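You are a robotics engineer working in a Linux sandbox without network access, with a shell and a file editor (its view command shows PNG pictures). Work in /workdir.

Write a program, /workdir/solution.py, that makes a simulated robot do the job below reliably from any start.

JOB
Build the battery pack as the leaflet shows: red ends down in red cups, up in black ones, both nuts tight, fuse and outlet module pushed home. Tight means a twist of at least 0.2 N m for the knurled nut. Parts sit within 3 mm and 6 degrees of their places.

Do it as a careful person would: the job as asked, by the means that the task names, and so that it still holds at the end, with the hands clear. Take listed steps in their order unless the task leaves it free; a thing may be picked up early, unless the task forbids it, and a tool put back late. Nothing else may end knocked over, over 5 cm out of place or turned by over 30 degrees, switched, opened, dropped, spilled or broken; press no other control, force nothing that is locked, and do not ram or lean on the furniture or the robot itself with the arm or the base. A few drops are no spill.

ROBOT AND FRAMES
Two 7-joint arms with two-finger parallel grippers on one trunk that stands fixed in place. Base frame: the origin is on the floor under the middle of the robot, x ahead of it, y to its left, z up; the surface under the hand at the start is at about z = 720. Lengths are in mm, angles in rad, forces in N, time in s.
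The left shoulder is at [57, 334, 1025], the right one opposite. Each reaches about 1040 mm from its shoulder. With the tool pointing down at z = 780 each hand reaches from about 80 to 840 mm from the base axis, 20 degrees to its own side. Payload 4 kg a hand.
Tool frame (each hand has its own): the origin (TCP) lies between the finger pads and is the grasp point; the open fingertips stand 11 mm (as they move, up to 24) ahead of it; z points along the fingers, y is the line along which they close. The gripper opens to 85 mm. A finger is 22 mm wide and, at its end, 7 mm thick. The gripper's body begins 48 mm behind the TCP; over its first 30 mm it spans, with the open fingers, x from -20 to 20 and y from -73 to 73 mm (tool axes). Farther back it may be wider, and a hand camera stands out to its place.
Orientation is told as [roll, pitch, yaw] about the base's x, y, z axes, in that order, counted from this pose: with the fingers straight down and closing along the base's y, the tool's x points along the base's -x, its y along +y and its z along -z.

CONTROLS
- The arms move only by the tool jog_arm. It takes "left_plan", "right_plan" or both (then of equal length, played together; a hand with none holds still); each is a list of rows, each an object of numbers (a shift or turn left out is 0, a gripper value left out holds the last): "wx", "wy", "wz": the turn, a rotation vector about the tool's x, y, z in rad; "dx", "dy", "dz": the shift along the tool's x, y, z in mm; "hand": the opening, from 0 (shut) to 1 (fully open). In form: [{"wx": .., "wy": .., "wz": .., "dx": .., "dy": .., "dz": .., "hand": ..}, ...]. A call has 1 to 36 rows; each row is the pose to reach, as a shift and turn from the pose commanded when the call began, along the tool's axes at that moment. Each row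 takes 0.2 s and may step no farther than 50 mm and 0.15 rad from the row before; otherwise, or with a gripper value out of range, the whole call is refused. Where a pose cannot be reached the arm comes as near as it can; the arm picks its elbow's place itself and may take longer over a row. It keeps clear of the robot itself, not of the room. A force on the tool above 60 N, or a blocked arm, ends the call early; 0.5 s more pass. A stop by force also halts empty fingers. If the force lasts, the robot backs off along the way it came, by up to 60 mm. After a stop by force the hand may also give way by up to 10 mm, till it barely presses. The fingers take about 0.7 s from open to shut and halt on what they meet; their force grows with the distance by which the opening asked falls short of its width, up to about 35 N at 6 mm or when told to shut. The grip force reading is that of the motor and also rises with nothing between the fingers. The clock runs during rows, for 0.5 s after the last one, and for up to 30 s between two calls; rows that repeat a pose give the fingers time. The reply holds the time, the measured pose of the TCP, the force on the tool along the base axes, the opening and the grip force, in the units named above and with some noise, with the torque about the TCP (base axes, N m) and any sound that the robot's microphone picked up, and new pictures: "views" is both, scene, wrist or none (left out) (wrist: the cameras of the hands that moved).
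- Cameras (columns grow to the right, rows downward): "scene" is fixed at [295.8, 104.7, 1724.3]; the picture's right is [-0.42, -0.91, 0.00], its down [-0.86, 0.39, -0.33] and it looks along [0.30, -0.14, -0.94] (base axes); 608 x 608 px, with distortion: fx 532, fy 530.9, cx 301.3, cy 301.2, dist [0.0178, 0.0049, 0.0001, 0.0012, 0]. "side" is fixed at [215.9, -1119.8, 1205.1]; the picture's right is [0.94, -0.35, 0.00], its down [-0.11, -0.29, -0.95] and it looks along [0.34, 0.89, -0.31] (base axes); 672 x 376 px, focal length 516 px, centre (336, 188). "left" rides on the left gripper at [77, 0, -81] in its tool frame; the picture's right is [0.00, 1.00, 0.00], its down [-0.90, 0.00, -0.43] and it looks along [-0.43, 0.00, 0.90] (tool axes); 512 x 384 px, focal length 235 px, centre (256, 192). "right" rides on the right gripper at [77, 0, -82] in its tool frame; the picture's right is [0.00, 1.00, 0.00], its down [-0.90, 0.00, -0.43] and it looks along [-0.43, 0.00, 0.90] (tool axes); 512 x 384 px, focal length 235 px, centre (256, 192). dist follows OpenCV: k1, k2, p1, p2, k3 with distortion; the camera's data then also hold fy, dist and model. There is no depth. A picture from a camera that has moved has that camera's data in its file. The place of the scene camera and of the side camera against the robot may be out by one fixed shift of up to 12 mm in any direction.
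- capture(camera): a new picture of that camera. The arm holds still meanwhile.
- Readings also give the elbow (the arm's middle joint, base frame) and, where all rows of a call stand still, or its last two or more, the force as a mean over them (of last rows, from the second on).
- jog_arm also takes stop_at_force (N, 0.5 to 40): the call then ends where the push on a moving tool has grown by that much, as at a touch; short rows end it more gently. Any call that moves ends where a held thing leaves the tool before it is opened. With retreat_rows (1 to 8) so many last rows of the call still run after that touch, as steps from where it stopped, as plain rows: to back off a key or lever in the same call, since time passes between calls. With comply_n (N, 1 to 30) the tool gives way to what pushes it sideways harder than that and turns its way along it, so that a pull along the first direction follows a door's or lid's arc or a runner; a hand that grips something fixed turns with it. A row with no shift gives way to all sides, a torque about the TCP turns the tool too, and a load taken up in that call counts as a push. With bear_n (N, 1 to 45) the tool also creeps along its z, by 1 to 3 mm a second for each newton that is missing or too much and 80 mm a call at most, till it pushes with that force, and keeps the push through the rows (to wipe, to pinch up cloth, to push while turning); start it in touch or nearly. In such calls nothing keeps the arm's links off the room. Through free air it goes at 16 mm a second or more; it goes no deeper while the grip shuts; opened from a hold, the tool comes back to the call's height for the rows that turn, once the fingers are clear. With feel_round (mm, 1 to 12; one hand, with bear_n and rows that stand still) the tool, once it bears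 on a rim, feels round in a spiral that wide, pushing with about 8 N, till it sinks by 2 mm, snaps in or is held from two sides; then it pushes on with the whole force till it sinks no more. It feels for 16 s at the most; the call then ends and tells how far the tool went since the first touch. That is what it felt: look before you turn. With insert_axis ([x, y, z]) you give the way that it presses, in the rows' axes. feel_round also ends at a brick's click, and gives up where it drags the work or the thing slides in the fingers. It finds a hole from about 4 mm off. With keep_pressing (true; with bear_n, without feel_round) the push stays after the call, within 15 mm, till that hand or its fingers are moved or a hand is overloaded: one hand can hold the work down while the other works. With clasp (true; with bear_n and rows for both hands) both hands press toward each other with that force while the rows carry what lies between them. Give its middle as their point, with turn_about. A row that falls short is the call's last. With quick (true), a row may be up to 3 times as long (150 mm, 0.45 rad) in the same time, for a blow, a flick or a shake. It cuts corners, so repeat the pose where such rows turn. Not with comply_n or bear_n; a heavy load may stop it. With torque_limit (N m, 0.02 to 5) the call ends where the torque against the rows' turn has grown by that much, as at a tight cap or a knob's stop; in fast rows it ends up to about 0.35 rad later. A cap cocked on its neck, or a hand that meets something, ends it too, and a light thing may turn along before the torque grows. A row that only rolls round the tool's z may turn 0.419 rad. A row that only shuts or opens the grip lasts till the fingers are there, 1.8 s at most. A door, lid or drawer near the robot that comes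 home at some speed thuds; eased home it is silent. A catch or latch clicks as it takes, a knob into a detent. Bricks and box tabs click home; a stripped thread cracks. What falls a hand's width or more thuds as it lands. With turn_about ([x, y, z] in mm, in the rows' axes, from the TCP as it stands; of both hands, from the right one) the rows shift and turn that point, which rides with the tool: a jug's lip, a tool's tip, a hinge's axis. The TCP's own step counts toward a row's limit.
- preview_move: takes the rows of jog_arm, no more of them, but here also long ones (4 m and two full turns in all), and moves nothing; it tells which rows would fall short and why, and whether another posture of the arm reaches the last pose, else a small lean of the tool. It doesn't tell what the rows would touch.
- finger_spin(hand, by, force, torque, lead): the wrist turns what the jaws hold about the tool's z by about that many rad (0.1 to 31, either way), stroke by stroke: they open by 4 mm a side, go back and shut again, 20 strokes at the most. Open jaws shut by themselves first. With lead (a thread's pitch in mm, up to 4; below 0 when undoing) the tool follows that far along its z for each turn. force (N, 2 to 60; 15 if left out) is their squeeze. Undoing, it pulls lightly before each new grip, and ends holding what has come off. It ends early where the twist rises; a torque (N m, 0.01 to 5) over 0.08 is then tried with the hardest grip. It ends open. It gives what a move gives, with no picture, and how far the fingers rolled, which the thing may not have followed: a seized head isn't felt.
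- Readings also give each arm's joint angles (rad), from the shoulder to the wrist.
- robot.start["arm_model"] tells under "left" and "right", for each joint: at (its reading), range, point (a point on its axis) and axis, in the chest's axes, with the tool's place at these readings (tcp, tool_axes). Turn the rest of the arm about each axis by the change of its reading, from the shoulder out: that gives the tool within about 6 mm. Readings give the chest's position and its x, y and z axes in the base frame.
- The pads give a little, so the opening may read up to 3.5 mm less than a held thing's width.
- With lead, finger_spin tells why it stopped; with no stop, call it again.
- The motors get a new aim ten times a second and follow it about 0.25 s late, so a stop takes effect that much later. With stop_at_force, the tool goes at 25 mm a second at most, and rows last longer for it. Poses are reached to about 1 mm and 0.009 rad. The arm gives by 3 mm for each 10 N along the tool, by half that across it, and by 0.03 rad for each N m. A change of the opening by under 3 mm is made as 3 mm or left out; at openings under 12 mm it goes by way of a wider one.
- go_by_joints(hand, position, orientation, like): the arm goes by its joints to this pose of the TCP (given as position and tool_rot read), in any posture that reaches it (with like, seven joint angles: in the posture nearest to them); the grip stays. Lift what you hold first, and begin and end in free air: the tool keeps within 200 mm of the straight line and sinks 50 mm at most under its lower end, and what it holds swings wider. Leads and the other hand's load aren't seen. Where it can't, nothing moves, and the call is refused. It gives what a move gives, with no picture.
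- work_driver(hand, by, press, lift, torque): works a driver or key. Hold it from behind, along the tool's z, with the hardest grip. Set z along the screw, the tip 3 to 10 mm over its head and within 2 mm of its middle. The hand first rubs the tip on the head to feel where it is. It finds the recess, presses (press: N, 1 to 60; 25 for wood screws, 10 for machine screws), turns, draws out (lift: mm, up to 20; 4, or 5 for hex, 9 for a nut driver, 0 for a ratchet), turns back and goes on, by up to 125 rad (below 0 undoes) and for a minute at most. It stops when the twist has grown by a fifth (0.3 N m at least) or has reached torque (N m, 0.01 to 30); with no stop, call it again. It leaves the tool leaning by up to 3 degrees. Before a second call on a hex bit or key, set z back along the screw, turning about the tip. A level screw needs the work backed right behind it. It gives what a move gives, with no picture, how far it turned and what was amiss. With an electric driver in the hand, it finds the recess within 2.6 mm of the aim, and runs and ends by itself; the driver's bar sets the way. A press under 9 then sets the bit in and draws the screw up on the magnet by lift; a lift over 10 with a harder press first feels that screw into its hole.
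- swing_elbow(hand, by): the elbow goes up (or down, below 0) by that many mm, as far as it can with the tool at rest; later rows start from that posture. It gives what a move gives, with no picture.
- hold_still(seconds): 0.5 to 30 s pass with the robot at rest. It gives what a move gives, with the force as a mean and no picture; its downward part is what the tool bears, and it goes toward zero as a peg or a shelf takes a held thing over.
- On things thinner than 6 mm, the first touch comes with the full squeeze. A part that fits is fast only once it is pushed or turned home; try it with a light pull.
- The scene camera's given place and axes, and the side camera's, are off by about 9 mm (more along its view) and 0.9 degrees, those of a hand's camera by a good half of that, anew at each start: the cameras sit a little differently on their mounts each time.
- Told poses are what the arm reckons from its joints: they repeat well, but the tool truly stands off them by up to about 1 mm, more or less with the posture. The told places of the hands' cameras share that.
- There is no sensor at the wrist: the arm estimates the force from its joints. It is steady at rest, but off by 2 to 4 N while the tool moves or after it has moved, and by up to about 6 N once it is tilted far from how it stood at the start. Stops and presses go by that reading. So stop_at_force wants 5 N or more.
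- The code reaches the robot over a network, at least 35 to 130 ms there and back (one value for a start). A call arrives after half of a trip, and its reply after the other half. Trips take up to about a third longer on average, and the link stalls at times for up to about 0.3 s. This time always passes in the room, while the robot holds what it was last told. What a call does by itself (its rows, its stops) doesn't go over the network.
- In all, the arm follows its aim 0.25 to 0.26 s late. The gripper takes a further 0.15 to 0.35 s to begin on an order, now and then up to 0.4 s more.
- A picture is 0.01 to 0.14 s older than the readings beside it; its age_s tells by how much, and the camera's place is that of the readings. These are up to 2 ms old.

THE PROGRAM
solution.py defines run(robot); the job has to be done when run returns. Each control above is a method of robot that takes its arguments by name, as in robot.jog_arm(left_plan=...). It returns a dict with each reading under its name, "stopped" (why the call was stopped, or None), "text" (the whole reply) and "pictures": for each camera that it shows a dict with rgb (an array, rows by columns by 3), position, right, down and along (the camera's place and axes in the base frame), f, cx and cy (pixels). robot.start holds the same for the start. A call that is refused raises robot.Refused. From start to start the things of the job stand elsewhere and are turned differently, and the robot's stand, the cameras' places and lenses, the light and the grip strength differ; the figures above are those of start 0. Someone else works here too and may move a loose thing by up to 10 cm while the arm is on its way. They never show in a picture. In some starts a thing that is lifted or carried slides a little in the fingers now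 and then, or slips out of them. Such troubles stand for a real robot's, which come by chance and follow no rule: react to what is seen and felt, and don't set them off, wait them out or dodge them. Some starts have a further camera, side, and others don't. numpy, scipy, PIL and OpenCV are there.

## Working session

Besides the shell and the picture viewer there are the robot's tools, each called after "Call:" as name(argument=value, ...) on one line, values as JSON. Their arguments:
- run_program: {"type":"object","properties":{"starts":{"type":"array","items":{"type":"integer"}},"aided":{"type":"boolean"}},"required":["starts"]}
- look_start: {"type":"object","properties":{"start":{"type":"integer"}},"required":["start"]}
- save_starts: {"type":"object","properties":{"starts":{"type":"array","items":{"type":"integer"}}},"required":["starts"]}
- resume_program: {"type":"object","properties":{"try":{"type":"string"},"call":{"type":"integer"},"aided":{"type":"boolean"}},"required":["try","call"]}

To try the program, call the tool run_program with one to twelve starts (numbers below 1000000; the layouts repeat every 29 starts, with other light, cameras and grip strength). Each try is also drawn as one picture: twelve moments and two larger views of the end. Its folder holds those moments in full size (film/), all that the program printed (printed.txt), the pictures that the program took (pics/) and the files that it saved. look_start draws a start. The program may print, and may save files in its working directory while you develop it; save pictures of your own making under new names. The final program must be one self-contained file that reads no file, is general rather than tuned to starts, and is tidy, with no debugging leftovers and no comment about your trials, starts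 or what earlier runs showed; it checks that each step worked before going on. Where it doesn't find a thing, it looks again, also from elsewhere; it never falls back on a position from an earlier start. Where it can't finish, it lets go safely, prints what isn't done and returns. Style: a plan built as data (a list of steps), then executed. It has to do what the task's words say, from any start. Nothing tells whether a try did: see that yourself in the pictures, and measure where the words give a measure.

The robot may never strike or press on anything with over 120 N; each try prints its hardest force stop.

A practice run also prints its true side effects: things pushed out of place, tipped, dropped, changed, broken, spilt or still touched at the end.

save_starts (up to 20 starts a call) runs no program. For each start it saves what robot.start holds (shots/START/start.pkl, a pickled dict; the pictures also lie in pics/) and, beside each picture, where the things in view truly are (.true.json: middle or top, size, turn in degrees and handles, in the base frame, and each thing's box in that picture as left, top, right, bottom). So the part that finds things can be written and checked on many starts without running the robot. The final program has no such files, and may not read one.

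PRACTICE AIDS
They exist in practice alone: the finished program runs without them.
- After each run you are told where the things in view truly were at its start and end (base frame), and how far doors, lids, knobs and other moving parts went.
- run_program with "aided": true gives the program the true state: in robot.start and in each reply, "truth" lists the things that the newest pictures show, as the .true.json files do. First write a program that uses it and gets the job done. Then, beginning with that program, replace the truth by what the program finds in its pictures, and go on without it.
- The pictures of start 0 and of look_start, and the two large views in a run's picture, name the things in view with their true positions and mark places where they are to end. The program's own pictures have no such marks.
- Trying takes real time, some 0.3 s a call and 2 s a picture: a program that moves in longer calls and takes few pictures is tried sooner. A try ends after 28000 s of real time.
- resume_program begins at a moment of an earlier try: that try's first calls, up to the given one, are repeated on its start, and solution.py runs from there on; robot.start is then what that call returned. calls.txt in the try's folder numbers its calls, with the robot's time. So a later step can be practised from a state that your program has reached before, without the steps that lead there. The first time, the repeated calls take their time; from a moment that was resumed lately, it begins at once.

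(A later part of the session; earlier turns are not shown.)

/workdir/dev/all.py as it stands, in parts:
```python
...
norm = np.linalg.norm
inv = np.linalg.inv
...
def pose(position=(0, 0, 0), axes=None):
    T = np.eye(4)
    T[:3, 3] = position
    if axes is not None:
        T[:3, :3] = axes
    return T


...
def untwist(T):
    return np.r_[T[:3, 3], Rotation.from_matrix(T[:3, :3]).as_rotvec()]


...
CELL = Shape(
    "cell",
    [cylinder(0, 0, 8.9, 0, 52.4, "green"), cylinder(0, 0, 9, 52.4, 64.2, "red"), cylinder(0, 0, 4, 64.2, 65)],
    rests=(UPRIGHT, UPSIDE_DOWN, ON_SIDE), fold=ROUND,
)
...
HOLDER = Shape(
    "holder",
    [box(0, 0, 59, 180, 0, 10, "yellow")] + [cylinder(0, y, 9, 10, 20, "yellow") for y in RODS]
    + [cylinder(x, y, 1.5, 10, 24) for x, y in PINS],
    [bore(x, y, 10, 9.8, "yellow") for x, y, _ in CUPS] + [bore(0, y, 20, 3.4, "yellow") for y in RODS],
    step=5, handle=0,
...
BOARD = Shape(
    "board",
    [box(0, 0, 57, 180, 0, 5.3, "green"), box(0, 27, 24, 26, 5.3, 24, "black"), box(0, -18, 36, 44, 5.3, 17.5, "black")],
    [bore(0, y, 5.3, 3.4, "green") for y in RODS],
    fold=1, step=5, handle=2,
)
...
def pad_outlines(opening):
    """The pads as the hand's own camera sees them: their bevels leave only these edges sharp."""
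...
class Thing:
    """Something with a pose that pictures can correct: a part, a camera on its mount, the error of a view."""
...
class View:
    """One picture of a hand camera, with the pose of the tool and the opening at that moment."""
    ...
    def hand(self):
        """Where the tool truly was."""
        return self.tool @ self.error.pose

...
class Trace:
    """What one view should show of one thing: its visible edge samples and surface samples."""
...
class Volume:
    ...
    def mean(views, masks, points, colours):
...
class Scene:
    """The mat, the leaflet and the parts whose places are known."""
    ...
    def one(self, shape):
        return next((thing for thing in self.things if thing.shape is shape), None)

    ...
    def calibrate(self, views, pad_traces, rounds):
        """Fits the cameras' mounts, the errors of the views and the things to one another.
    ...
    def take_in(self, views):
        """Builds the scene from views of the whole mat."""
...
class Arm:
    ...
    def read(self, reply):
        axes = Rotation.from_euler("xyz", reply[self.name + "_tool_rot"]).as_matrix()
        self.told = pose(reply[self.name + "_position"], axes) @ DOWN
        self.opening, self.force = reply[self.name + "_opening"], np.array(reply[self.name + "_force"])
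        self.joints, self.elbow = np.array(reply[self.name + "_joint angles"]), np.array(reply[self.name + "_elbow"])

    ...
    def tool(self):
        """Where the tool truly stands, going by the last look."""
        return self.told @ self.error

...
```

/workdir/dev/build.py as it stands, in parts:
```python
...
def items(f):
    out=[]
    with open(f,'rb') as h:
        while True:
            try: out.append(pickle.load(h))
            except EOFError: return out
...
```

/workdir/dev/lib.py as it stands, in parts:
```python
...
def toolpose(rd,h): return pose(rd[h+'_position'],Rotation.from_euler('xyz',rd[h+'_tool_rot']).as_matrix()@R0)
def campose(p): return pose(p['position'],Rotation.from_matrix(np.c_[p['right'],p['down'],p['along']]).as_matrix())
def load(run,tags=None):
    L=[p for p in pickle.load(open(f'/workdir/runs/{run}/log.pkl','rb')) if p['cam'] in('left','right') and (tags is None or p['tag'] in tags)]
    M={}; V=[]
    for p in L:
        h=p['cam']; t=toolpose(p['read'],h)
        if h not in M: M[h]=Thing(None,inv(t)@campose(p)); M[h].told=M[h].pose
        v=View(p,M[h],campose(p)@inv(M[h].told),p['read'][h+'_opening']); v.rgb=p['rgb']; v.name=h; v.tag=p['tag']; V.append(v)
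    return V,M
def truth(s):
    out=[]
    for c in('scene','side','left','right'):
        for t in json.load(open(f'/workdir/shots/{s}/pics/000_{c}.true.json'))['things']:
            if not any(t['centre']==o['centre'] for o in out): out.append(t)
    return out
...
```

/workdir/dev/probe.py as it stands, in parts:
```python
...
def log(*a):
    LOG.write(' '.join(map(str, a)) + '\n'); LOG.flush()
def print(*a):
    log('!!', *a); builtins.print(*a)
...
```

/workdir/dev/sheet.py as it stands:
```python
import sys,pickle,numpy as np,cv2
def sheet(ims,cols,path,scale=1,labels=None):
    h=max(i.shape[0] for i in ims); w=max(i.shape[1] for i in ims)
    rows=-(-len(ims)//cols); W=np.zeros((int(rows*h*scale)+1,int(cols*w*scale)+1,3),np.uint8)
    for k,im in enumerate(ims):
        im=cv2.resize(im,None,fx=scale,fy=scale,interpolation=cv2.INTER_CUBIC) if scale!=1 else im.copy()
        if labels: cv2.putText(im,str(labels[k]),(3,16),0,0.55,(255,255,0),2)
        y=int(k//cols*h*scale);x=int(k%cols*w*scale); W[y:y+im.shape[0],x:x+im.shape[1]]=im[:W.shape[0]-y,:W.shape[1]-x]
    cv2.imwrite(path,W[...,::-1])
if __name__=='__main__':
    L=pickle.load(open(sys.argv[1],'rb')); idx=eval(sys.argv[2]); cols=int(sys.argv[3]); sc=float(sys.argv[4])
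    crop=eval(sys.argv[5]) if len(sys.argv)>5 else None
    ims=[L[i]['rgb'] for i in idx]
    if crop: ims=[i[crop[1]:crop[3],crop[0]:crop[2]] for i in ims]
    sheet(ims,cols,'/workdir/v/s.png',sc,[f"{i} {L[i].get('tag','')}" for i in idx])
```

```bash
cd /workdir; cut -c1-330 runs/009_start3/log.txt | sed -n '/STOCK/,$p' | head -70
```

```text
STOCK missing [] boar[ 672 -401  751] hold[550 -11 751] base[ 721 -140  788] red [ 719 -272  737] blue[ 752 -371  737] blac[ 772 -440  737] cell[630  58 765] cell[740 195 765] cell[655 180 765] cell[555 251 765] cell[637 -46 765] cell[637 144 765] cell[ 846 -205  753] cell[865  75 729]/90 fuse[ 524 -481  740]/90 slee[744  62 760
 MOVE fetch left cost 1.6 [737.9  63.8 790.7] z [ 0.27 -0.07 -0.96] y [-0.26 -0.97  0.  ] 16.0 0.6s
   #30 t50.0 jog_arm {'quick': True} L [738.   64.4 828.9] r7 e[0.1 0.6 0.2]/0.40 F[-1.2  1.7  0.4] o35.5 q7 -0.1 sw 4
   v13 follow sleeve merit 0.83 moved [-1.02  0.45  0.  ] 0.67 err [-0.05  0.    0.12]
   #32 t52.4 jog_arm {'stop_at_force': 10} L [737.1  64.4 790.9] r6 e[0.2 0.1 0.1]/0.27 F[0.  2.3 0.1] o35.5
   #33 t53.8 jog_arm  L [737.1  64.3 791.2] r1 e[0.2 0.  0.4]/0.27 F[0.1 2.1 0.4] o16.0
 MOVE seat left cost 0.9 [716.4 -57.9 799.6] z [ 0.19 -0.2  -0.96] y [-0.71 -0.71  0.  ] None 0.0s
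   #35 t56.7 jog_arm {'quick': True} L [716.3 -58.  918.1] r9 e[-0.1 -0.1  0. ]/0.30 F[ 1.4  0.7 -1.8] o16.0 q7 0.3 sw 5
   v14 load sleeve merit 0.60 off [ 4.18  0.26 -2.06 -0.11 -1.4  -0.05] SLID
   v14 follow base merit 0.67 moved [-1.55  0.75 -2.23] 0.52 err [ 0.04 -0.   -0.02]
 MOVE seat left cost 0.9 [713.  -54.3 794.1] z [ 0.2  -0.21 -0.96] y [-0.71 -0.71  0.01] None 0.0s
   #38 t58.3 jog_arm {'quick': True} L [713.2 -54.  912.5] r2 e[ 0.2  0.3 -0. ]/0.22 F[-0.1  1.7  1. ] o16.0 q7 0.3 sw 5
   v15 load sleeve merit 0.64 off [ 0.03 -0.   -0.   -0.06 -0.03 -0.03] 
   v15 follow base merit 0.66 moved [0.06 0.21 0.02] 0.15 err [0. 0. 0.]
   #40 t59.7 jog_arm  L [713.2 -54.  902.3] r3 e[ 0.4  0.1 -0.1]/0.31 F[-1.7  2.  -0.3] o16.0
   v16 load sleeve merit 0.57 off [ 0.04  0.   -0.   -0.05 -0.01 -0.03] 
   v16 follow base merit 0.66 moved [ 0.06  0.13 -0.09] 0.06 err [ 0.  0. -0.]
   miss 1.89 [ -1.01   1.31 107.66   0.18   0.16   0.04]
   #42 t61.1 jog_arm  L [714.3 -55.  903.4] r3 e[ 1.4 -1.   1.1]/0.19 F[ 1.   2.  -0.7] o16.0
   v17 load sleeve merit 0.58 off [-0.   -0.   -0.01 -0.05  0.   -0.03] 
   v17 follow base merit 0.66 moved [-0.11 -0.16  0.29] 0.05 err [-0. -0.  0.]
   miss 0.42 [  0.1    0.38 108.88  -0.12  -0.22   0.02]
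   #44 t62.6 jog_arm  L [713.7 -56.1 902.2] r3 e[ 1.  -2.  -0.3]/0.15 F[0.4 1.5 0.7] o16.0
   v18 load sleeve merit 0.60 off [ 0.06 -0.04  0.01 -0.09 -0.08 -0.05] 
   v18 follow base merit 0.67 moved [ 0.   -0.1  -0.07] 0.03 err [-0. -0. -0.]
   miss 0.67 [ -0.08  -0.6  107.77  -0.07  -0.13  -0.01]
   #46 t64.0 jog_arm  L [714.2 -55.5 902.9] r3 e[ 1.6 -1.3  0.4]/0.46 F[-0.5  0.2  0.1] o16.0
   v19 load sleeve merit 0.58 off [ 0.02 -0.02 -0.01 -0.04  0.   -0.02] 
   v19 follow base merit 0.67 moved [ 0.08 -0.12  0.14] 0.05 err [-0. -0.  0.]
   miss 0.30 [  0.09   0.04 108.51   0.25   0.19   0.01]
   #48 t69.8 jog_arm {'stop_at_force': 7.0} L [714.  -55.8 799.9] r23 e[ 1.3 -1.5  7.6]/0.21 F[-0.5  0.4  1.8] o16.0
      stopped: stopped in row 23 (left hand): the force on the tool changed by as much as was asked; the commanded pose now lies on the row's line, as far along as the tool got | text: left joints allow a turn about the tool's z of: [3.142, -3.665] / stopped in row 23 (left hand): the force on the tool changed by as much as was 
   #49 t87.0 jog_arm {'bear_n': 8, 'feel_round': 3, 'insert_axis': [-0.29, -0.0, 0.96]} L [714.2 -51.6 799.4] r1 e[ 0.2  4.2 -0.5]/3.32 F[-6.1  3.   8.3] o16.0
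      stopped: None | text: left joints allow a turn about the tool's z of: [2.967, -3.84] / the left tool went since the first touch: [0.0, 4.4, -0.6] | keys ['the left tool went since the first touch']
   #50 t88.1 jog_arm {'stop_at_force': 7.0} L [714.3 -51.7 799.5] r2 e[1.6 2.6 7.2]/1.29 F[-1.3  2.1  0.3] o16.0
      stopped: stopped in row 2 (left hand): the force on the tool changed by as much as was asked; the commanded pose now lies on the row's line, as far along as the tool got | text: left joints allow a turn about the tool's z of: [2.967, -3.84] / stopped in row 2 (left hand): the force on the tool changed by as much as was ask
   #51 t100.1 jog_arm {'bear_n': 8, 'feel_round': 3, 'insert_axis': [-0.3, -0.01, 0.95]} L [706.5 -50.5 798.6] r1 e[-7.8  1.2 -0.9]/1.50 F[1.5 2.8 6.5] o16.0
      stopped: None | text: left joints allow a turn about the tool's z of: [3.142, -3.84] / the left tool went since the first touch: [-8.0, 1.2, -0.5] | keys ['the left tool went since the first touch']
   #52 t101.2 jog_arm {'stop_at_force': 7.0} L [707.2 -50.9 798.9] r2 e[-5.5  3.4  6.6]/2.18 F[-0.5  1.9  1.1] o16.0
      stopped: stopped in row 2 (left hand): the force on the tool changed by as much as was asked; the commanded pose now lies on the row's line, as far along as the tool got | text: left joints allow a turn about the tool's z of: [3.142, -3.84] / stopped in row 2 (left hand): the force on the tool changed by as much as was ask
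   #53 t108.7 jog_arm {'bear_n': 8, 'feel_round': 3, 'insert_axis': [-0.3, -0.0, 0.95]} L [701.9 -48.7 798.8] r1 e[-5.3  2.2 -0.1]/1.36 F[0.9 1.7 0.2] o16.0
      stopped: stopped in row 1 (left hand): it sank and bears again, or is held from two sides; the commanded pose is now the measured one | text: left joints allow a turn about the tool's z of: [3.142, -3.84] / the left tool went since the first touch: [-5.0, 2.1, -0.1] / stopped in row 1 (left hand): it sank and bears again, 
!! sleeve 1: the sleeve does not go down
   #54 t110.0 jog_arm  L [701.8 -48.7 849.8] r3 e[-0.1  0.   1. ]/0.11 F[-1.2  0.3 -0.8] o16.0
   #55 t111.2 jog_arm  R [ 558.4 -300.9 1007.1] r3 e[-0.   0.1  0.1]/0.14 F[ 1.   1.3 -0.8] o85.2
 MOVE seat left cost 0.9 [712.7 -54.3 794.3] z [ 0.21 -0.21 -0.95] y [-0.71 -0.71  0.  ] None 0.0s
   #57 t113.5 jog_arm {'quick': True} L [713.1 -53.9 912.9] r5 e[0.4 0.4 0.3]/0.26 F[-0.1  1.8  0.2] o16.0 q7 0.3 sw 6
   v20 load sleeve merit 0.52 off [-0.18 -0.19 -0.04 -0.05 -0.03 -0.04] 
   v20 follow base merit 0.65 moved [-5.05  8.32 -0.19] 5.15 err [0.04 0.04 0.  ]
   #59 t114.9 jog_arm  L [699.8 -47.9 902.6] r3 e[-0.1 -0.5 -0.1]/0.24 F[-0.3  2.  -1.4] o16.0
   v21 load sleeve merit 0.49 off [-0.24 -0.09 -0.06 -0.01  0.08 -0.01] 
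   v21 follow base merit 0.67 moved [-0.03 -0.02 -0.16] 0.24 err [ 0.  0. -0.]
   miss 1.66 [ -1.59   0.8  108.53   0.32  -0.39  -0.09]
   #61 t116.4 jog_arm  L [701.8 -48.1 902.6] r3 e[ 2.  -0.9  0.4]/0.14 F[-0.8  2.1  0.6] o16.0
   v22 load sleeve merit 0.53 off [-0.23 -0.13 -0.06 -0.03  0.09 -0.03] 
   v22 follow base merit 0.67 moved [ 0.3  -0.2   0.21] 0.10 err [-0.01 -0.    0.  ]
   miss 0.36 [  0.06   0.47 108.03  -0.11   0.04  -0.03]
   #63 t117.8 jog_arm  L [702.1 -48.5 902.5] r3 e[ 2.  -1.1  0.1]/0.23 F[ 0.7  1.8 -0.1] o16.0
   v23 load sleeve merit 0.54 off [-0.24 -0.06 -0.06 -0.03  0.06 -0.02] 
   v23 follow base merit 0.67 moved [-0.07 -0.01 -0.15] 0.04 err [ 0. -0. -0.]
   miss 0.35 [  0.38  -0.01 108.23  -0.06   0.04  -0.05]
   #65 t119.2 jog_arm  L [701.5 -48.4 902.5] r3 e[ 1.4 -1.   0.3]/0.14 F[-0.2  1.4 -1.1] o16.0
   v24 load sleeve merit 0.49 off [-0.17  0.   -0.05 -0.05  0.2  -0.03] 
   v24 follow base merit 0.67 moved [0.03 0.01 0.12] 0.09 err [-0. -0.  0.]
   miss 0.26 [ -0.26   0.11 107.88  -0.26  -0.06  -0.04]
   #67 t124.7 jog_arm {'stop_at_force': 7.0} L [701.6 -48.9 799. ] r22 e[ 1.5 -1.5  6.8]/0.27 F[ 0.3 -0.5  1.5] o16.0
      stopped: stopped in row 22 (left hand): the force on the tool changed by as much as was asked; the commanded pose now lies on the row's line, as far along as the tool got | text: left joints allow a turn about the tool's z of: [3.316, -3.665] / stopped in row 22 (left hand): the force on the tool changed by as much as was 
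   #68 t142.1 jog_arm {'bear_n': 8, 'feel_round': 3, 'insert_axis': [-0.3, -0.0, 0.95]} L [702.8 -48.  798.2] r1 e[ 1.2  0.9 -0.8]/1.16 F[-5.3  3.2  7.2] o16.0
      stopped: None | text: left joints allow a turn about the tool's z of: [3.316, -3.665] / the left tool went since the first touch: [1.1, 0.8, -0.7] | keys ['the left tool went since the first touch']
   #69 t143.3 jog_arm {'stop_at_force': 7.0} L [702.6 -48.  798.2] r2 e[ 2.5 -0.6  6. ]/0.61 F[-0.6  0.6 -0.7] o16.0
```

```bash
cd /workdir; cut -c1-700 runs/009_start4/log.txt | sed -n '/STOCK/,$p' | head -70
```

```text
STOCK missing [] hold[549  40 751] boar[ 670 -351  751] base[720 -90 788] red [ 736 -228  737] blac[ 770 -391  737] cell[614 -93 765] cell[809 122 765] cell[824  -4 765] cell[628 290 765] cell[651 179 765] cell[579 209 765] fuse[ 514 -174  740]/90 cell[865 239 729]/90 blue[ 770 -321  737] cell[502 188 765] slee[642 112 760] nut[ 564 -224  740] slee[496 128 760] nut[ 563 -402  740] outl[ 526 -321  747]
 MOVE fetch right cost 0.0 [ 563.  -402.1  756.9] z [ 0. -0. -1.] y [-0.26 -0.97 -0.  ] 26.0 0.2s
   #31 t52.7 jog_arm {'quick': True} R [ 563.5 -402.9  787. ] r5 e[ 0.5 -0.8  0.3]/0.31 F[ 0.2 -1.  -0.8] o46.4 q7 -0.1 sw 3
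   v13 follow nut merit 0.63 moved [-0.23 -1.38  0.  ] 1.96 err [ 0.    0.   -0.11]
   #33 t54.7 jog_arm {'stop_at_force': 10} R [ 563.2 -403.6  756.9] r5 e[ 0.4 -0.1  0.1]/0.31 F[-0.2 -0.9 -1.2] o46.4
   #34 t56.6 jog_arm  R [ 563.2 -403.7  757. ] r1 e[ 0.4 -0.2  0.2]/0.28 F[-0.3 -0.5 -0.9] o26.0
 MOVE seat right cost 0.0 [ 720.4 -168.   846.5] z [ 0. -0. -1.] y [ 0.26 -0.97  0.01] None 0.0s
   #36 t60.2 jog_arm {'quick': True} L [449.3 469.2 979.5] r11 e[-0.7 -0.8 -0.5]/0.16 F[0.3 0.7 0.8] o85.2 q7 0.4 sw 17 R [ 720.6 -167.7  884.3] r11 e[ 0.2  0.3 -0.1]/0.23 F[-1.3 -0.9 -2. ] o26.0 q7 -0.0 sw 9
   v14 load nut merit 0.85 off [-0.17  0.18 -0.04  0.    0.05 -0.  ] 
   v14 follow base merit 0.72 moved [ 0.24 -1.29  0.01] 0.53 err [ 0.   -0.04 -0.  ]
   #38 t61.6 jog_arm  R [ 720.8 -169.9  873.4] r3 e[-0.3  0.1 -0.4]/0.20 F[ 0.5 -1.2 -1.8] o26.0
   v15 load nut merit 0.89 off [-0.16  0.16 -0.04  0.01  0.06 -0.  ] 
   v15 follow base merit 0.74 moved [ 0.19 -0.17 -0.16] 0.17 err [-0.01 -0.   -0.  ]
   miss 1.74 [-0.7  -1.66 27.7   0.1  -0.24 -0.07]
   #40 t63.0 jog_arm  R [ 721.9 -168.4  874. ] r3 e[0.2 1.7 0.3]/0.13 F[-0.7 -1.4 -0.9] o26.0
   v16 load nut merit 0.87 off [-0.16  0.18 -0.04  0.01  0.03 -0.  ] 
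   v16 follow base merit 0.75 moved [-0.04 -0.25  0.16] 0.09 err [ 0. -0.  0.]
   miss 0.07 [ 0.16 -0.07 27.93 -0.    0.37 -0.02]
   #42 t64.6 jog_arm {'stop_at_force': 7.0} R [ 721.8 -168.3  866.1] r4 e[0.4 2.1 0.3]/0.28 F[-2.5 -1.9 -0.8] o26.0
   #43 t87.2 finger_spin {'hand': 'right', 'by': 6, 'force': 20, 'torque': 0.35, 'lead': 1.0} R [ 721.9 -167.6  863.6]  F[-0.9  1.4 -0.2] o0.0
      stopped: the grip shut on nothing | text: heard: thud / fingers rolled: 2.967 / strokes: 2 / stopped: the grip shut on nothing | keys ['heard', 'fingers rolled', 'strokes']
   #45 t89.4 finger_spin {'hand': 'right', 'by': 20, 'force': 20, 'torque': 0.35, 'lead': 1.0} R [ 721.9 -167.6  863.6]  F[-1.   1.4 -0.2] o0.0
      stopped: the jaws are shut, and hold nothing | text: fingers rolled: 0.0 / strokes: 0 / stopped: the jaws are shut, and hold nothing | keys ['fingers rolled', 'strokes']
   #47 t91.0 jog_arm  R [ 721.9 -167.6  863.6] r1 e[0. 0. 0.]/0.00 F[-1.   1.3 -0.3] o40.0
   #48 t92.2 jog_arm  R [ 721.5 -166.9  904.9] r3 e[-0.4  0.7 -0.7]/0.00 F[-1.1 -0.8 -1.5] o40.0
   v19 follow base merit 0.69 moved [ 0.08  0.33 -0.08] 0.26 err [-0.  0. -0.]
END t92 calls 49
```

```bash
cd /workdir; cut -c1-420 runs/009_start13/log.txt | sed -n '/STOCK/,$p' | grep -v "^  File\|^    [a-z]\|\^\^" | head -60; ls runs/009_start4 runs/009_start4/*/ | head -80
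```

```text
STOCK missing [] boar[ 670 -250  751] hold[550 140 752] base[720  10 788] blue[ 770 -220  737] red [ 770 -150  737] blac[ 769 -290  737] cell[641 386 765] cell[578 256 765] cell[731 397 765] cell[742 205 765] cell[639 147 765] fuse[ 735 -332  740]/90 cell[871 -26 753] cell[867 311 729]/90 cell[808 359 765] slee[652 282 760] outl[ 532 -323  747] slee[533 263 760] nut[550 -20 740] nut[550 -80 740]
 MOVE fetch right cost 7.3 [ 714.  -348.5  759.7] z [ 0.62  0.49 -0.62] y [-0.62  0.78  0.  ] 21.2 0.3s
   #29 t52.6 jog_arm {'quick': True} R [ 713.8 -347.6  788.1] r14 e[-0.2  0.9 -0.1]/0.23 F[-1.5  0.7  1. ] o33.7 q7 -0.6 sw 31
   v13 follow fuse merit 0.57 moved [2.12 1.85 0.  ] 0.08 err [ 0.4  -0.01  0.17]
   #31 t54.7 jog_arm {'stop_at_force': 10} R [ 716.3 -346.4  759.7] r5 e[ 0.   0.2 -0.4]/0.08 F[0.5 1.2 1.6] o33.7
   #32 t55.9 jog_arm  R [ 716.3 -346.4  759.8] r1 e[ 0.   0.2 -0.3]/0.08 F[0.  0.9 1.6] o22.1
 MOVE seat right cost 2.3 [ 649.9 -222.9  788.7] z [ 0.62 -0.   -0.79] y [-0. -1. -0.] None 0.0s
   #34 t60.4 jog_arm {'quick': True} R [ 649.6 -222.6  819.1] r17 e[ 0.2  0.3 -0. ]/0.13 F[-0.7  0.6 -0.3] o22.1 q7 0.4 sw 0
   v14 load fuse merit 0.51 off [ 0.32  0.07  0.06  0.01  0.08 -0.01] 
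   v14 follow board merit 0.69 moved [-0.78  0.81 -0.16] 0.24 err [0.02 0.02 0.  ]
   #36 t61.8 jog_arm  R [ 648.6 -221.9  808.6] r3 e[ 0.   0.1 -0.2]/0.31 F[-1.1  0.9  1.1] o22.1
   v15 load fuse merit 0.45 off [ 0.12  0.06  0.01  0.02  0.01 -0.05] 
   v15 follow board merit 0.71 moved [ 0.04 -0.26 -0.03] 0.38 err [-0.   -0.01 -0.  ]
   miss 2.63 [-1.95  1.69 19.48 -0.16  0.18  0.1 ]
   #38 t63.2 jog_arm  R [ 650.8 -223.3  809.9] r3 e[ 1.8 -0.7  0.8]/0.39 F[-0.3  0.8  0.6] o22.1
   v16 load fuse merit 0.52 off [ 0.2   0.06  0.02  0.02  0.04 -0.04] 
   v16 follow board merit 0.71 moved [0.08 0.31 0.09] 0.31 err [-0.    0.01  0.  ]
   miss 0.67 [ 0.49 -0.14 21.11  0.1  -0.23  0.09]
   #40 t64.7 jog_arm  R [ 649.5 -223.4  808.2] r3 e[ 0.6 -1.4 -0.8]/0.27 F[-0.8  0.7 -0.3] o22.1
   v17 load fuse merit 0.51 off [ 0.24  0.07  0.03  0.02  0.02 -0.06] 
   v17 follow board merit 0.69 moved [-0.04 -0.08  0.16] 0.31 err [-0. -0.  0.]
   miss 0.45 [-0.21  0.38 19.49 -0.19  0.17  0.14]
   #42 t66.1 jog_arm  R [ 649.9 -223.8  810. ] r3 e[ 1.  -1.5  0.7]/0.39 F[-1.2  0.8 -0.1] o22.1
   v18 load fuse merit 0.50 off [ 0.23  0.08  0.03  0.02  0.02 -0.05] 
   v18 follow board merit 0.71 moved [-0.22 -0.03 -0.22] 0.22 err [ 0.01  0.   -0.  ]
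   miss 0.63 [-0.23 -0.53 21.17  0.04 -0.07 -0.25]
   #44 t67.6 jog_arm  R [ 650.5 -222.8  809.8] r3 e[ 1.9 -0.6  0.9]/0.34 F[-0.9 -0.4 -0.2] o22.1
   #45 t70.5 jog_arm {'stop_at_force': 7.0} R [ 650.3 -223.2  794. ] r12 e[ 1.7 -1.   7.6]/0.53 F[0.2 0.9 1.1] o22.1
      stopped: stopped in row 12 (right hand): the force on the tool changed by as much as was asked; the commanded pose now lies on the row's line, as far along as the tool got | text: right joints allow a turn about the tool's z of: [5.236, -5.76] / stopped in row 12 (right hand): the force on the tool changed by as much as was asked; the commanded pose now lies on the row's line, as far along as the tool got | key
   #46 t87.7 jog_arm {'bear_n': 20, 'feel_round': 2, 'insert_axis': [-0.62, 0.0, 0.78]} R [ 649.9 -223.3  791.8] r3 e[-0.4 -0.1 -2.2]/0.61 F[-1.  -3.5  6.8] o22.1
      stopped: None | text: right joints allow a turn about the tool's z of: [5.236, -5.76] / the right tool went since the first touch: [-0.3, -0.1, -1.8] | keys ['the right tool went since the first touch']
   #47 t89.3 jog_arm  R [ 649.6 -223.4  791.9] r1 e[-0.3 -0.1  0.1]/0.09 F[-1.2  0.8  0. ] o35.4
   #48 t90.5 jog_arm  R [ 649.  -220.3  828.6] r3 e[-0.9  3.  -5.2]/1.03 F[-1.2  1.3 -0.3] o35.4
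   v19 follow board merit 0.64 moved [-0.12 -0.88 -0.44] 0.38 err [ 0.01 -0.02 -0.  ]
STEP outlet module t90 call 49
 MOVE fetch right cost 0.3 [ 532.2 -322.6  767.1] z [-0.  0. -1.] y [-0.92 -0.38  0.  ] 29.5 0.2s
   #51 t95.5 jog_arm {'quick': True} R [ 531.9 -323.1  799.8] r8 e[-0.3 -0.5 -0.5]/0.23 F[-0.4  1.2  0.1] o50.0 q7 -0.5 sw 32
   v20 follow outlet merit 0.48 moved [0.16 0.37 0.  ] 0.06 err [0.01 0.01 0.04]
   #53 t97.7 jog_arm {'stop_at_force': 10} R [ 532.2 -322.4  766.6] r5 e[-0.2 -0.2 -0.6]/0.24 F[ 0.4  0.5 -0.9] o50.0
   #54 t98.9 jog_arm  R [ 532.  -322.3  767.3] r1 e[-0.4 -0.1  0.1]/0.24 F[ 0.   0.4 -0.8] o29.9
 MOVE seat right cost 0.2 [ 668.3 -268.   781.9] z [ 0. -0. -1.] y [ 1.   -0.01  0.  ] None 0.0s
   #56 t101.1 jog_arm {'quick': True} R [ 577.1 -304.8  846.4] r18 e[-91.2 -36.8  40.6]/105.26 F[-1.  -0.6 -1.1] o0.0 q7 0.1 sw 24
      stopped: stopped in row 8 (right hand): the held thing left the tool; the commanded pose is now the measured one | text: right joints allow a turn about the tool's z of: [3.665, -4.189] / stopped in row 8 (right hand): the held thing left the tool; the commanded pose is now the measured one | keys ['stopped in row 8 (right hand)']
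!! outlet module: the part slipped out of the fingers
   #57 t102.3 jog_arm  L [690.2  74.2 999.2] r3 e[0.1 0.3 0.2]/0.29 F[-0.5  0.9  1.2] o85.3
Traceback (most recent call last):
<run_path>.Trouble: the part slipped out of the fingers

During handling of the above exception, another exception occurred:

Traceback (most recent call last):
<run_path>.Trouble: the part slipped out of the fingers

END t102 calls 57
runs/009_start4:
calls.txt
film
film.png
g013.jpg
g014.jpg
g015.jpg
g016.jpg
g017.jpg
g018.jpg
g019.jpg
log.txt
pics
printed.txt
solution.py
start.pkl
states.pkl
views.pkl

runs/009_start4/film/:
00_0s.png
01_6s.png
02_11s.png
03_19s.png
04_26s.png
05_31s.png
06_51s.png
07_57s.png
08_62s.png
09_87s.png
10_92s.png
11_92s.png

runs/009_start4/pics/:
000_left.json
000_left.png
000_right.json
000_right.png
000_scene.json
000_scene.png
000_side.json
000_side.png
006_left.json
006_left.png
007_right.json
007_right.png
014_left.json
014_left.png
015_right.json
015_right.png
020_left.json
020_left.png
021_right.json
021_right.png
024_left.json
024_left.png
025_right.json
025_right.png
029_left.json
029_left.png
030_right.json
030_right.png
033_left.json
033_left.png
034_right.json
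034_right.png
038_right.json
038_right.png
044_right.json
044_right.png
046_right.json
046_right.png
049_right.json
049_right.png
053_right.json
053_right.png
055_right.json
055_right.png
058_right.json
058_right.png
```

```bash
cd /workdir; cat runs/009_start4/pics/000_right.json; echo; cat runs/009_start4/pics/046_right.json; echo;  cat runs/009_start4/pics/049_right.json; echo; cat runs/009_start4/calls.txt | cut -c1-200 | sed -n 40,60p; cat dev/lib.py
```

```text
{"position": [404.3, -254.0, 1110.2], "right": [0.0006, 1.0, 0.0002], "down": [0.9025, -0.0006, 0.4309], "along": [0.4309, -0.0001, -0.9025], "f": 235.1, "cx": 256.0, "cy": 192.0, "age_s": 0.016}
{"position": [795.0, -151.4, 955.9], "right": [0.2619, -0.9651, -0.0042], "down": [-0.8717, -0.2384, 0.4281], "along": [-0.4142, -0.1085, -0.9037], "f": 235.1, "cx": 256.0, "cy": 192.0, "age_s": 0.047}
{"position": [796.3, -149.9, 955.6], "right": [0.2622, -0.965, -0.005], "down": [-0.8679, -0.2381, 0.4361], "along": [-0.4221, -0.11, -0.8999], "f": 235.1, "cx": 256.0, "cy": 192.0, "age_s": 0.017}
40 63.0 s jog_arm
41 63.1 s capture
42 64.6 s jog_arm
43 87.2 s finger_spin
44 87.3 s capture
45 89.4 s finger_spin
46 89.5 s capture
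47 91.0 s jog_arm
48 92.2 s jog_arm
49 92.2 s capture
import sys,pickle,glob,json,time
sys.path.insert(0,'/workdir/dev')
from sheet import sheet
exec(compile(''.join(open(f).read() for f in sorted(glob.glob('/workdir/src/*.py'))),'/workdir/dev/all.py','exec'))
open('/workdir/dev/all.py','w').write(''.join(open(f).read() for f in sorted(glob.glob('/workdir/src/*.py'))))
np.set_printoptions(precision=2,suppress=True,linewidth=220)
R0=np.diag([-1.,1,-1])
def toolpose(rd,h): return pose(rd[h+'_position'],Rotation.from_euler('xyz',rd[h+'_tool_rot']).as_matrix()@R0)
def campose(p): return pose(p['position'],Rotation.from_matrix(np.c_[p['right'],p['down'],p['along']]).as_matrix())
def load(run,tags=None):
    L=[p for p in pickle.load(open(f'/workdir/runs/{run}/log.pkl','rb')) if p['cam'] in('left','right') and (tags is None or p['tag'] in tags)]
    M={}; V=[]
    for p in L:
        h=p['cam']; t=toolpose(p['read'],h)
        if h not in M: M[h]=Thing(None,inv(t)@campose(p)); M[h].told=M[h].pose
        v=View(p,M[h],campose(p)@inv(M[h].told),p['read'][h+'_opening']); v.rgb=p['rgb']; v.name=h; v.tag=p['tag']; V.append(v)
    return V,M
def truth(s):
    out=[]
    for c in('scene','side','left','right'):
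        for t in json.load(open(f'/workdir/shots/{s}/pics/000_{c}.true.json'))['things']:
            if not any(t['centre']==o['centre'] for o in out): out.append(t)
    return out
def draw(view,traces,scale=2,crop=False,mask=False,pad=20):
    im=cv2.resize(view.rgb,None,fx=scale,fy=scale,interpolation=cv2.INTER_CUBIC); U=[]
    if mask: m=cv2.resize(view.free,None,fx=scale,fy=scale,interpolation=cv2.INTER_NEAREST); im[cv2.Canny(m*255,50,100)>0]=(0,255,255)
    for t in traces:
        if t.view is not view: continue
        u=(t.laid()[1]+.5)*scale-.5; U.append(u)
        for q in u:
            x,y=int(round(q[0])),int(round(q[1]))
            if x>0 and y>0: im[y:y+1+(scale>2),x:x+1+(scale>2)]=(255,0,255)
    if crop and U and len(np.vstack(U)):
        u=np.vstack(U); lo=np.maximum(u.min(0)-pad,0).astype(int); hi=(u.max(0)+pad).astype(int); im=im[lo[1]:hi[1],lo[0]:hi[0]]
    return im
```

```bash
cd /workdir; ls runs/008_start4 runs/006_start4 | head -40; cat > dev/t16.py <<'E'
exec(open('/workdir/dev/lib.py').read())
for s in (0,3,4):
    st=pickle.load(open(f'/workdir/shots/{s}/start.pkl','rb'))
    for h in('left','right'):
        m0=inv(toolpose(st,h))@campose(st['pictures'][h]); print(s,h,'start mount',m0[:3,3], np.degrees(untwist(m0)[3:]))
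        L=[p for p in pickle.load(open(f'/workdir/runs/006_start{s}/log.pkl','rb')) if p['cam']==h]
        for p in L[:5]:
            m=inv(toolpose(p['read'],h))@campose(p); v=untwist(inv(m0)@m); print('    ',p['tag'],m[:3,3],v[:3],np.degrees(v[3:]))
E
python dev/t16.py
```

```text
runs/006_start4:
calls.txt
film
film.png
log.pkl
log.txt
pics
printed.txt
solution.py

runs/008_start4:
calls.txt
film
film.png
log.txt
pics
printed.txt
solution.py
start.pkl
states.pkl
0 left start mount [ 76.74   1.04 -80.86] [-20.02 -19.96  88.42]
     survey [ 77.3    0.88 -81.4 ] [-0.16 -0.27 -0.74] [0.05 0.   0.  ]
     survey [ 77.32   0.59 -81.23] [-0.45 -0.37 -0.59] [-0.01  0.01 -0.06]
     survey [ 77.93   0.15 -81.52] [-0.89 -0.79 -1.11] [ 0.06 -0.07  0.  ]
     survey [ 76.58  -0.89 -81.29] [-1.92  0.33 -0.33] [-0.03 -0.04 -0.07]
     survey [ 76.93  -0.88 -81.05] [-1.92 -0.09 -0.26] [-0.03 -0.03 -0.02]
0 right start mount [ 77.64  -0.44 -82.06] [-19.92 -19.94  88.44]
     survey [ 77.68  -0.37 -82.22] [ 0.07  0.03 -0.17] [-0.03 -0.04  0.02]
     survey [ 77.83  -0.25 -82.04] [ 0.19 -0.18 -0.07] [-0.09 -0.01 -0.03]
     survey [ 77.1    0.74 -82.29] [1.18 0.58 0.02] [-0.07 -0.03  0.02]
     survey [ 76.04   0.56 -82.62] [1.   1.69 0.17] [-0.08  0.04 -0.02]
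     survey [ 76.49   0.52 -82.22] [0.97 1.1  0.34] [-0.1   0.01 -0.05]
3 left start mount [ 77.9   0.3 -81.1] [-20.04 -19.99  88.34]
     survey [ 77.76  -0.04 -81.24] [-0.34  0.19 -0.07] [0.   0.01 0.02]
     survey [ 77.99  -0.29 -81.59] [-0.59  0.13 -0.48] [ 0.02 -0.01 -0.05]
     survey [ 77.15  -0.64 -81.39] [-0.94  0.8   0.06] [ 0.08 -0.    0.04]
     survey [ 76.08   0.09 -81.5 ] [-0.22  1.81  0.43] [ 0.13 -0.02 -0.04]
     survey [ 75.66  -0.15 -81.62] [-0.45  2.24  0.5 ] [ 0.15 -0.04  0.04]
3 right start mount [ 76.41  -1.18 -82.38] [-20.06 -20.1   88.27]
     survey [ 76.71  -1.08 -82.08] [ 0.1  -0.4   0.14] [-0.03  0.01  0.  ]
     survey [ 77.12  -0.99 -82.55] [ 0.18 -0.56 -0.46] [ 0.08 -0.02  0.04]
     survey [ 77.69  -0.6  -82.41] [ 0.58 -1.14 -0.58] [0.11 0.05 0.06]
     survey [ 77.05   0.91 -82.1 ] [ 2.09 -0.7  -0.02] [ 0.14  0.03 -0.  ]
     survey [ 77.87   1.01 -82.13] [ 2.19 -1.41 -0.4 ] [ 0.12 -0.02  0.07]
4 left start mount [ 77.44   0.7  -81.06] [-19.94 -19.92  88.29]
     survey [ 77.62   0.54 -80.99] [-0.16 -0.2  -0.02] [-0.09 -0.07  0.04]
     survey [ 77.96   0.33 -80.92] [-0.37 -0.53 -0.1 ] [-0.03 -0.02  0.06]
     survey [ 77.71  -0.74 -81.32] [-1.44 -0.13 -0.35] [-0.05 -0.02  0.01]
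     survey [ 75.76  -0.2  -81.6 ] [-0.91  1.75  0.22] [-0.09 -0.01 -0.04]
     survey [ 76.13  -0.69 -81.43] [-1.39  1.34  0.22] [-0.11  0.03 -0.01]
4 right start mount [ 76.83  -0.75 -82.45] [-19.94 -19.9   88.31]
     survey [ 77.06  -0.74 -82.05] [ 0.02 -0.38  0.27] [-0.05 -0.09  0.02]
     survey [ 77.48  -0.76 -82.04] [-0.01 -0.76  0.1 ] [-0.08 -0.04  0.02]
     survey [ 77.71  -0.04 -82.63] [ 0.71 -0.72 -0.53] [0.   0.02 0.08]
     survey [ 76.88   0.95 -82.45] [ 1.7  -0.04 -0.01] [-0.1  -0.07 -0.08]
     survey [ 77.11   1.23 -82.2 ] [ 1.98 -0.36  0.11] [-0.02  0.01 -0.02]
```

```bash
cd /workdir; cat > dev/t16.py <<'E'
exec(open('/workdir/dev/lib.py').read())
for s in (0,3,4,8):
    st=pickle.load(open(f'/workdir/shots/{s}/start.pkl','rb'))
    for h in('left','right'):
        L=[(toolpose(st,h),campose(st['pictures'][h]))]+[(toolpose(p['read'],h),campose(p)) for p in pickle.load(open(f'/workdir/runs/006_start{s}/log.pkl','rb')) if p['cam']==h]
        A=np.vstack([np.c_[t[:3,:3],np.eye(3)] for t,c in L]); b=np.concatenate([c[:3,3]-t[:3,3] for t,c in L])
        x=np.linalg.lstsq(A,b,rcond=None)[0]; r=(A@x-b).reshape(-1,3)
        print(s,h,len(L),'mount',x[:3],'offset',x[3:],'rms',r.std(0), 'max',np.abs(r).max(0))
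E
python dev/t16.py
```

```text
0 left 7 mount [ 76.95  -0.03 -81.44] offset [-0.02  0.92 -0.26] rms [0.23 0.12 0.16] max [0.34 0.22 0.33]
0 right 7 mount [ 76.87   0.1  -81.54] offset [-0.72 -0.58  0.57] rms [0.12 0.18 0.1 ] max [0.19 0.35 0.16]
3 left 7 mount [ 77.    -0.01 -82.11] offset [-0.8   0.12 -0.87] rms [0.16 0.1  0.14] max [0.24 0.19 0.26]
3 right 7 mount [ 76.93  -0.11 -81.41] offset [ 0.32 -1.    0.88] rms [0.17 0.06 0.17] max [0.22 0.11 0.25]
4 left 7 mount [ 76.9   -0.03 -81.7 ] offset [-0.71  0.68 -0.64] rms [0.1  0.08 0.11] max [0.17 0.12 0.23]
4 right 7 mount [ 76.96   0.16 -81.85] offset [ 0.   -0.97  0.4 ] rms [0.12 0.1  0.17] max [0.2  0.13 0.25]
8 left 7 mount [ 76.09   0.03 -79.53] offset [-0.94 -0.66  0.16] rms [0.06 0.14 0.18] max [0.1  0.27 0.36]
8 right 7 mount [ 76.96  -0.16 -81.2 ] offset [ 0.91 -0.23  0.97] rms [0.1  0.17 0.13] max [0.16 0.31 0.23]
```

```bash
cd /workdir; python - <<'E'
import json
d=json.load(open('shots/4/pics/000_scene.true.json'))
print([k for k in d]); 
for t in d['things'][:30]: print({k:v for k,v in t.items() if k!='box'})
E
cat dev/t8.py
```

```text
['time_s', 'things']
{'name': 'lithium cell', 'centre': [629.0, 290.0, 764.0], 'size': [18.0, 18.0, 65.0], 'yaw': 81.0, 'tilt': 0, 'foot_top_z': [732.0, 797.0]}
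{'name': 'lithium cell', 'centre': [503.0, 188.0, 764.0], 'size': [18.0, 18.0, 65.0], 'yaw': -132.0, 'tilt': 0, 'foot_top_z': [732.0, 797.0]}
{'name': 'lithium cell', 'centre': [809.0, 122.0, 764.0], 'size': [18.0, 18.0, 65.0], 'yaw': 0.0, 'tilt': 0, 'foot_top_z': [732.0, 797.0]}
{'name': 'lithium cell', 'centre': [614.0, -92.0, 764.0], 'size': [18.0, 18.0, 65.0], 'yaw': 45.0, 'tilt': 0, 'foot_top_z': [732.0, 797.0]}
{'name': 'lithium cell', 'centre': [866.0, 239.0, 729.0], 'size': [18.0, 18.0, 65.0], 'yaw': -87.0, 'tilt': 90, 'foot_top_z': [716.0, 742.0]}
{'name': 'lithium cell', 'centre': [580.0, 209.0, 764.0], 'size': [18.0, 18.0, 65.0], 'yaw': -87.0, 'tilt': 0, 'foot_top_z': [732.0, 797.0]}
{'name': 'lithium cell', 'centre': [651.0, 179.0, 764.0], 'size': [18.0, 18.0, 65.0], 'yaw': -133.0, 'tilt': 0, 'foot_top_z': [732.0, 797.0]}
{'name': 'lithium cell', 'centre': [824.0, -4.0, 764.0], 'size': [18.0, 18.0, 65.0], 'yaw': -18.0, 'tilt': 0, 'foot_top_z': [732.0, 797.0]}
{'name': 'spacer sleeve', 'centre': [497.0, 128.0, 760.0], 'size': [16.0, 16.0, 55.0], 'yaw': 66.0, 'tilt': 0, 'foot_top_z': [732.0, 787.0]}
{'name': 'spacer sleeve', 'centre': [643.0, 112.0, 760.0], 'size': [16.0, 16.0, 55.0], 'yaw': -68.0, 'tilt': 0, 'foot_top_z': [732.0, 787.0]}
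{'name': 'cell holder', 'centre': [550.0, 40.0, 750.0], 'size': [180.0, 59.0, 20.0], 'yaw': -90.0, 'tilt': 0, 'foot_top_z': [740.0, 760.0]}
{'name': 'red link', 'centre': [736.0, -227.0, 737.0], 'size': [24.0, 56.0, 10.0], 'yaw': -152.0, 'tilt': 0, 'foot_top_z': [732.0, 742.0]}
{'name': 'blue link', 'centre': [770.0, -320.0, 737.0], 'size': [51.0, 56.0, 10.0], 'yaw': -90.0, 'tilt': 0, 'foot_top_z': [732.0, 742.0]}
{'name': 'black link', 'centre': [770.0, -390.0, 737.0], 'size': [24.0, 56.0, 10.0], 'yaw': -90.0, 'tilt': 0, 'foot_top_z': [732.0, 742.0]}
{'name': 'protection board', 'centre': [670.0, -350.0, 752.0], 'size': [180.0, 57.0, 24.0], 'yaw': -90.0, 'tilt': 0, 'foot_top_z': [740.0, 764.0]}
{'name': 'knurled nut', 'centre': [564.0, -223.0, 739.0], 'size': [26.0, 26.0, 15.0], 'yaw': -2.0, 'tilt': 0, 'foot_top_z': [732.0, 747.0]}
from lib import *
ims=[]
for s in eval(sys.argv[1]):
    run='006_start%d'%s; V,M=load(run); t0=time.time(); S=Scene(); S.take_in(V); T=truth(s)
    print(s,'t %.1f'%(time.time()-t0),'missing',[x.name for x in S.missing(PARTS)])
    out=[]; R=pickle.load(open("mounts.pkl","rb"))
    for t in S.things:
        d=min(T,key=lambda o:norm(np.array(o['centre'])-t.middle)); e=norm(np.array(d['centre'])-t.middle)
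        tilt=angle(t.pose[:3,2],Z)
        out.append('%s %.2f%s%s'%(t.shape.name[:3],0,(' e%.0f'%e if e>1.8 else '') if e<15 else ' @%s'%t.middle.round().astype(int),' tilt%.0f(%s)'%(tilt,d['tilt'] if e<15 else '') if tilt>1 or (e<15 and d['tilt']) else ''))
    print('   ',' | '.join(out))
    pickle.dump([(t.shape.name,t.pose) for t in S.things],open('scene%d.pkl'%s,'wb'))
```

```bash
cd /workdir; cat > dev/t17.py <<'E'
from lib import *
def load2(run,mode):
    L=[p for p in pickle.load(open(f'/workdir/runs/{run}/log.pkl','rb')) if p['cam'] in('left','right')]
    V=[];O={}
    for h in('left','right'):
        Lh=[p for p in L if p['cam']==h]; Q=[(toolpose(p['read'],h),campose(p)) for p in Lh]
        A=np.vstack([np.c_[t[:3,:3],np.eye(3)] for t,c in Q]+[np.c_[np.zeros((3,3)),0.2*np.eye(3)]]); b=np.r_[np.concatenate([c[:3,3]-t[:3,3] for t,c in Q]),0,0,0]
        x=np.linalg.lstsq(A,b,rcond=None)[0]; O[h]=x[3:]
        m=pose(x[:3],Rotation.from_matrix([t[:3,:3].T@c[:3,:3] for t,c in Q]).mean().as_matrix()); M=Thing(None,m)
        for p,(t,c) in zip(Lh,Q):
            T=c@inv(m)
            V.append(View(p,M,T if mode=='A' else pose(-x[3:])@T,p['read'][h+'_opening'])); V[-1].name=h
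    return V,O
for s in eval(sys.argv[1]):
    T=truth(s)
    for mode in 'AB':
        V,O=load2('006_start%d'%s,mode); S=Scene(); S.take_in(V); out=[]
        for sh,nm in((HOLDER,'cell holder'),(BOARD,'protection board')):
            d=[t for t in T if t['name']==nm]
            if d and S.one(sh): out.append((S.one(sh).pose[:3,3]-d[0]['centre'])[:2])
        E=[(t.middle-min(T,key=lambda o:norm(np.array(o['centre'])-t.middle))['centre'])[:2] for t in S.things if t.shape is CELL]
        pads=[tr for m in {v.mount for v in V} for tr in [Trace(v,Thing(pad_outlines(v.opening)),carried_along=True) for v in V if v.mount is m]]
        S.calibrate(V,pads,[(2,1.5),(1.5,1.5)])
        err={h:np.array([v.hand[:3,3]-v.tool[:3,3] for v in V if v.name==h]) for h in O}
        print(s,mode,'big',*out,'cells',np.mean(E,0),'| L err',err['left'].mean(0),'sd',err['left'].std(0),'R err',err['right'].mean(0),'sd',err['right'].std(0), '| off L-R' ,O['left']-O['right'], 'errL-R',err['left'].mean(0)-err['right'].mean(0))
E
cd dev; (python t17.py "(0,3,4)" > /tmp/a.txt & python t17.py "(8,9,13)" > /tmp/b.txt; wait); cat /tmp/a.txt /tmp/b.txt
```

```text
0 A big [-0.4   0.68] [-0.89  0.34] cells [0.02 0.52] | L err [-0.75 -0.19 -0.28] sd [0.34 0.17 0.16] R err [ 0.65  0.17 -0.28] sd [0.34 0.34 0.17] | off L-R [ 0.64  1.44 -0.7 ] errL-R [-1.39 -0.35  0.  ]
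0 B big [-0.16  0.3 ] [-0.34  0.28] cells [0.12 0.25] | L err [-0.54  0.51 -0.51] sd [0.35 0.16 0.15] R err [ 0.47 -0.48  0.03] sd [0.3  0.3  0.17] | off L-R [ 0.64  1.44 -0.7 ] errL-R [-1.02  0.99 -0.54]
3 A big [ 0.02 -0.46] [ 1.55 -0.7 ] cells [-0.02  0.17] | L err [ 0.46 -0.46  0.33] sd [0.46 0.21 0.14] R err [-0.48  0.43 -0.95] sd [0.48 0.37 0.34] | off L-R [-1.08  1.03 -1.56] errL-R [ 0.94 -0.9   1.29]
3 B big [0.3  0.06] [ 0.94 -0.16] cells [0.46 0.39] | L err [ 0.11  0.05 -0.34] sd [0.43 0.18 0.12] R err [-0.16 -0.01 -0.46] sd [0.49 0.34 0.34] | off L-R [-1.08  1.03 -1.56] errL-R [0.27 0.06 0.13]
4 A big [-0.68 -0.24] [ 0.05 -1.13] cells [-0.51 -0.04] | L err [ 0.11 -1.35 -0.35] sd [0.26 0.13 0.25] R err [-0.37  1.35 -0.5 ] sd [0.33 0.23 0.28] | off L-R [-0.73  1.65 -0.9 ] errL-R [ 0.48 -2.69  0.15]
4 B big [-0.11 -0.18] [ 0.05 -0.64] cells [ 0.08 -0.17] | L err [-0.14 -0.56 -0.77] sd [0.25 0.13 0.23] R err [-0.13  0.61 -0.24] sd [0.31 0.2  0.28] | off L-R [-0.73  1.65 -0.9 ] errL-R [-0.01 -1.17 -0.53]
8 A big [-0.44 -0.72] [ 1.16 -0.73] cells [-0.85 -0.2 ] | L err [ 0.47 -0.26 -0.63] sd [0.16 0.19 0.21] R err [-0.76  0.27 -0.81] sd [0.31 0.41 0.26] | off L-R [-1.92 -0.5  -0.34] errL-R [ 1.23 -0.52  0.18]
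8 B big [-0.25 -0.01] [ 0.24 -0.37] cells [-0.21  0.17] | L err [-0.09 -0.49 -0.47] sd [0.09 0.21 0.19] R err [-0.09  0.51 -0.38] sd [0.3  0.34 0.26] | off L-R [-1.92 -0.5  -0.34] errL-R [-0.  -1.  -0.1]
9 A big [-0.2  -0.87] [ 0.6  -0.71] cells [-0.28 -0.64] | L err [0.24 0.87 0.09] sd [0.6  0.27 0.28] R err [-0.33 -0.88 -0.49] sd [0.39 0.2  0.19] | off L-R [-1.39 -1.71 -0.75] errL-R [0.56 1.75 0.58]
9 B big [-0.56 -0.21] [-0.49 -0.46] cells [-0.31 -0.26] | L err [-0.24  0.1  -0.25] sd [0.55 0.24 0.28] R err [ 0.11 -0.09 -0.28] sd [0.37 0.16 0.2 ] | off L-R [-1.39 -1.71 -0.75] errL-R [-0.35  0.19  0.02]
13 A big [0.38 0.24] [-0.23  0.09] cells [ 0.69 -0.07] | L err [-0.63  0.28 -0.16] sd [0.29 0.15 0.08] R err [ 0.47 -0.34 -0.88] sd [0.47 0.46 0.35] | off L-R [ 1.64  0.13 -1.24] errL-R [-1.1   0.61  0.72]
13 B big [-0.17 -0.57] [ 0.08 -0.46] cells [-0.02 -0.42] | L err [-0.12  0.38 -0.66] sd [0.3  0.12 0.08] R err [-0.05 -0.36 -0.38] sd [0.41 0.43 0.3 ] | off L-R [ 1.64  0.13 -1.24] errL-R [-0.08  0.74 -0.27]
```

```bash
cd /workdir; cat dev/gs.py dev/sheet.py; python dev/gs.py 009_start4 "(16,17,19)" 2 0.8 "(200,100,824,668)"
```

```text
import sys,cv2,numpy as np
from sheet import sheet
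run=sys.argv[1]; ks=eval(sys.argv[2]); cols=int(sys.argv[3]); sc=float(sys.argv[4]); crop=eval(sys.argv[5]) if len(sys.argv)>5 else (0,0,1024,768)
d=run if run.startswith('/') else '/workdir/runs/'+run
sheet([cv2.imread(f'{d}/g{k:03d}.jpg')[crop[1]:crop[3],crop[0]:crop[2],::-1] for k in ks],cols,'/workdir/v/s.png',sc,ks)
import sys,pickle,numpy as np,cv2
def sheet(ims,cols,path,scale=1,labels=None):
    h=max(i.shape[0] for i in ims); w=max(i.shape[1] for i in ims)
    rows=-(-len(ims)//cols); W=np.zeros((int(rows*h*scale)+1,int(cols*w*scale)+1,3),np.uint8)
    for k,im in enumerate(ims):
        im=cv2.resize(im,None,fx=scale,fy=scale,interpolation=cv2.INTER_CUBIC) if scale!=1 else im.copy()
        if labels: cv2.putText(im,str(labels[k]),(3,16),0,0.55,(255,255,0),2)
        y=int(k//cols*h*scale);x=int(k%cols*w*scale); W[y:y+im.shape[0],x:x+im.shape[1]]=im[:W.shape[0]-y,:W.shape[1]-x]
    cv2.imwrite(path,W[...,::-1])
if __name__=='__main__':
    L=pickle.load(open(sys.argv[1],'rb')); idx=eval(sys.argv[2]); cols=int(sys.argv[3]); sc=float(sys.argv[4])
    crop=eval(sys.argv[5]) if len(sys.argv)>5 else None
    ims=[L[i]['rgb'] for i in idx]
    if crop: ims=[i[crop[1]:crop[3],crop[0]:crop[2]] for i in ims]
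    sheet(ims,cols,'/workdir/v/s.png',sc,[f"{i} {L[i].get('tag','')}" for i in idx])
```

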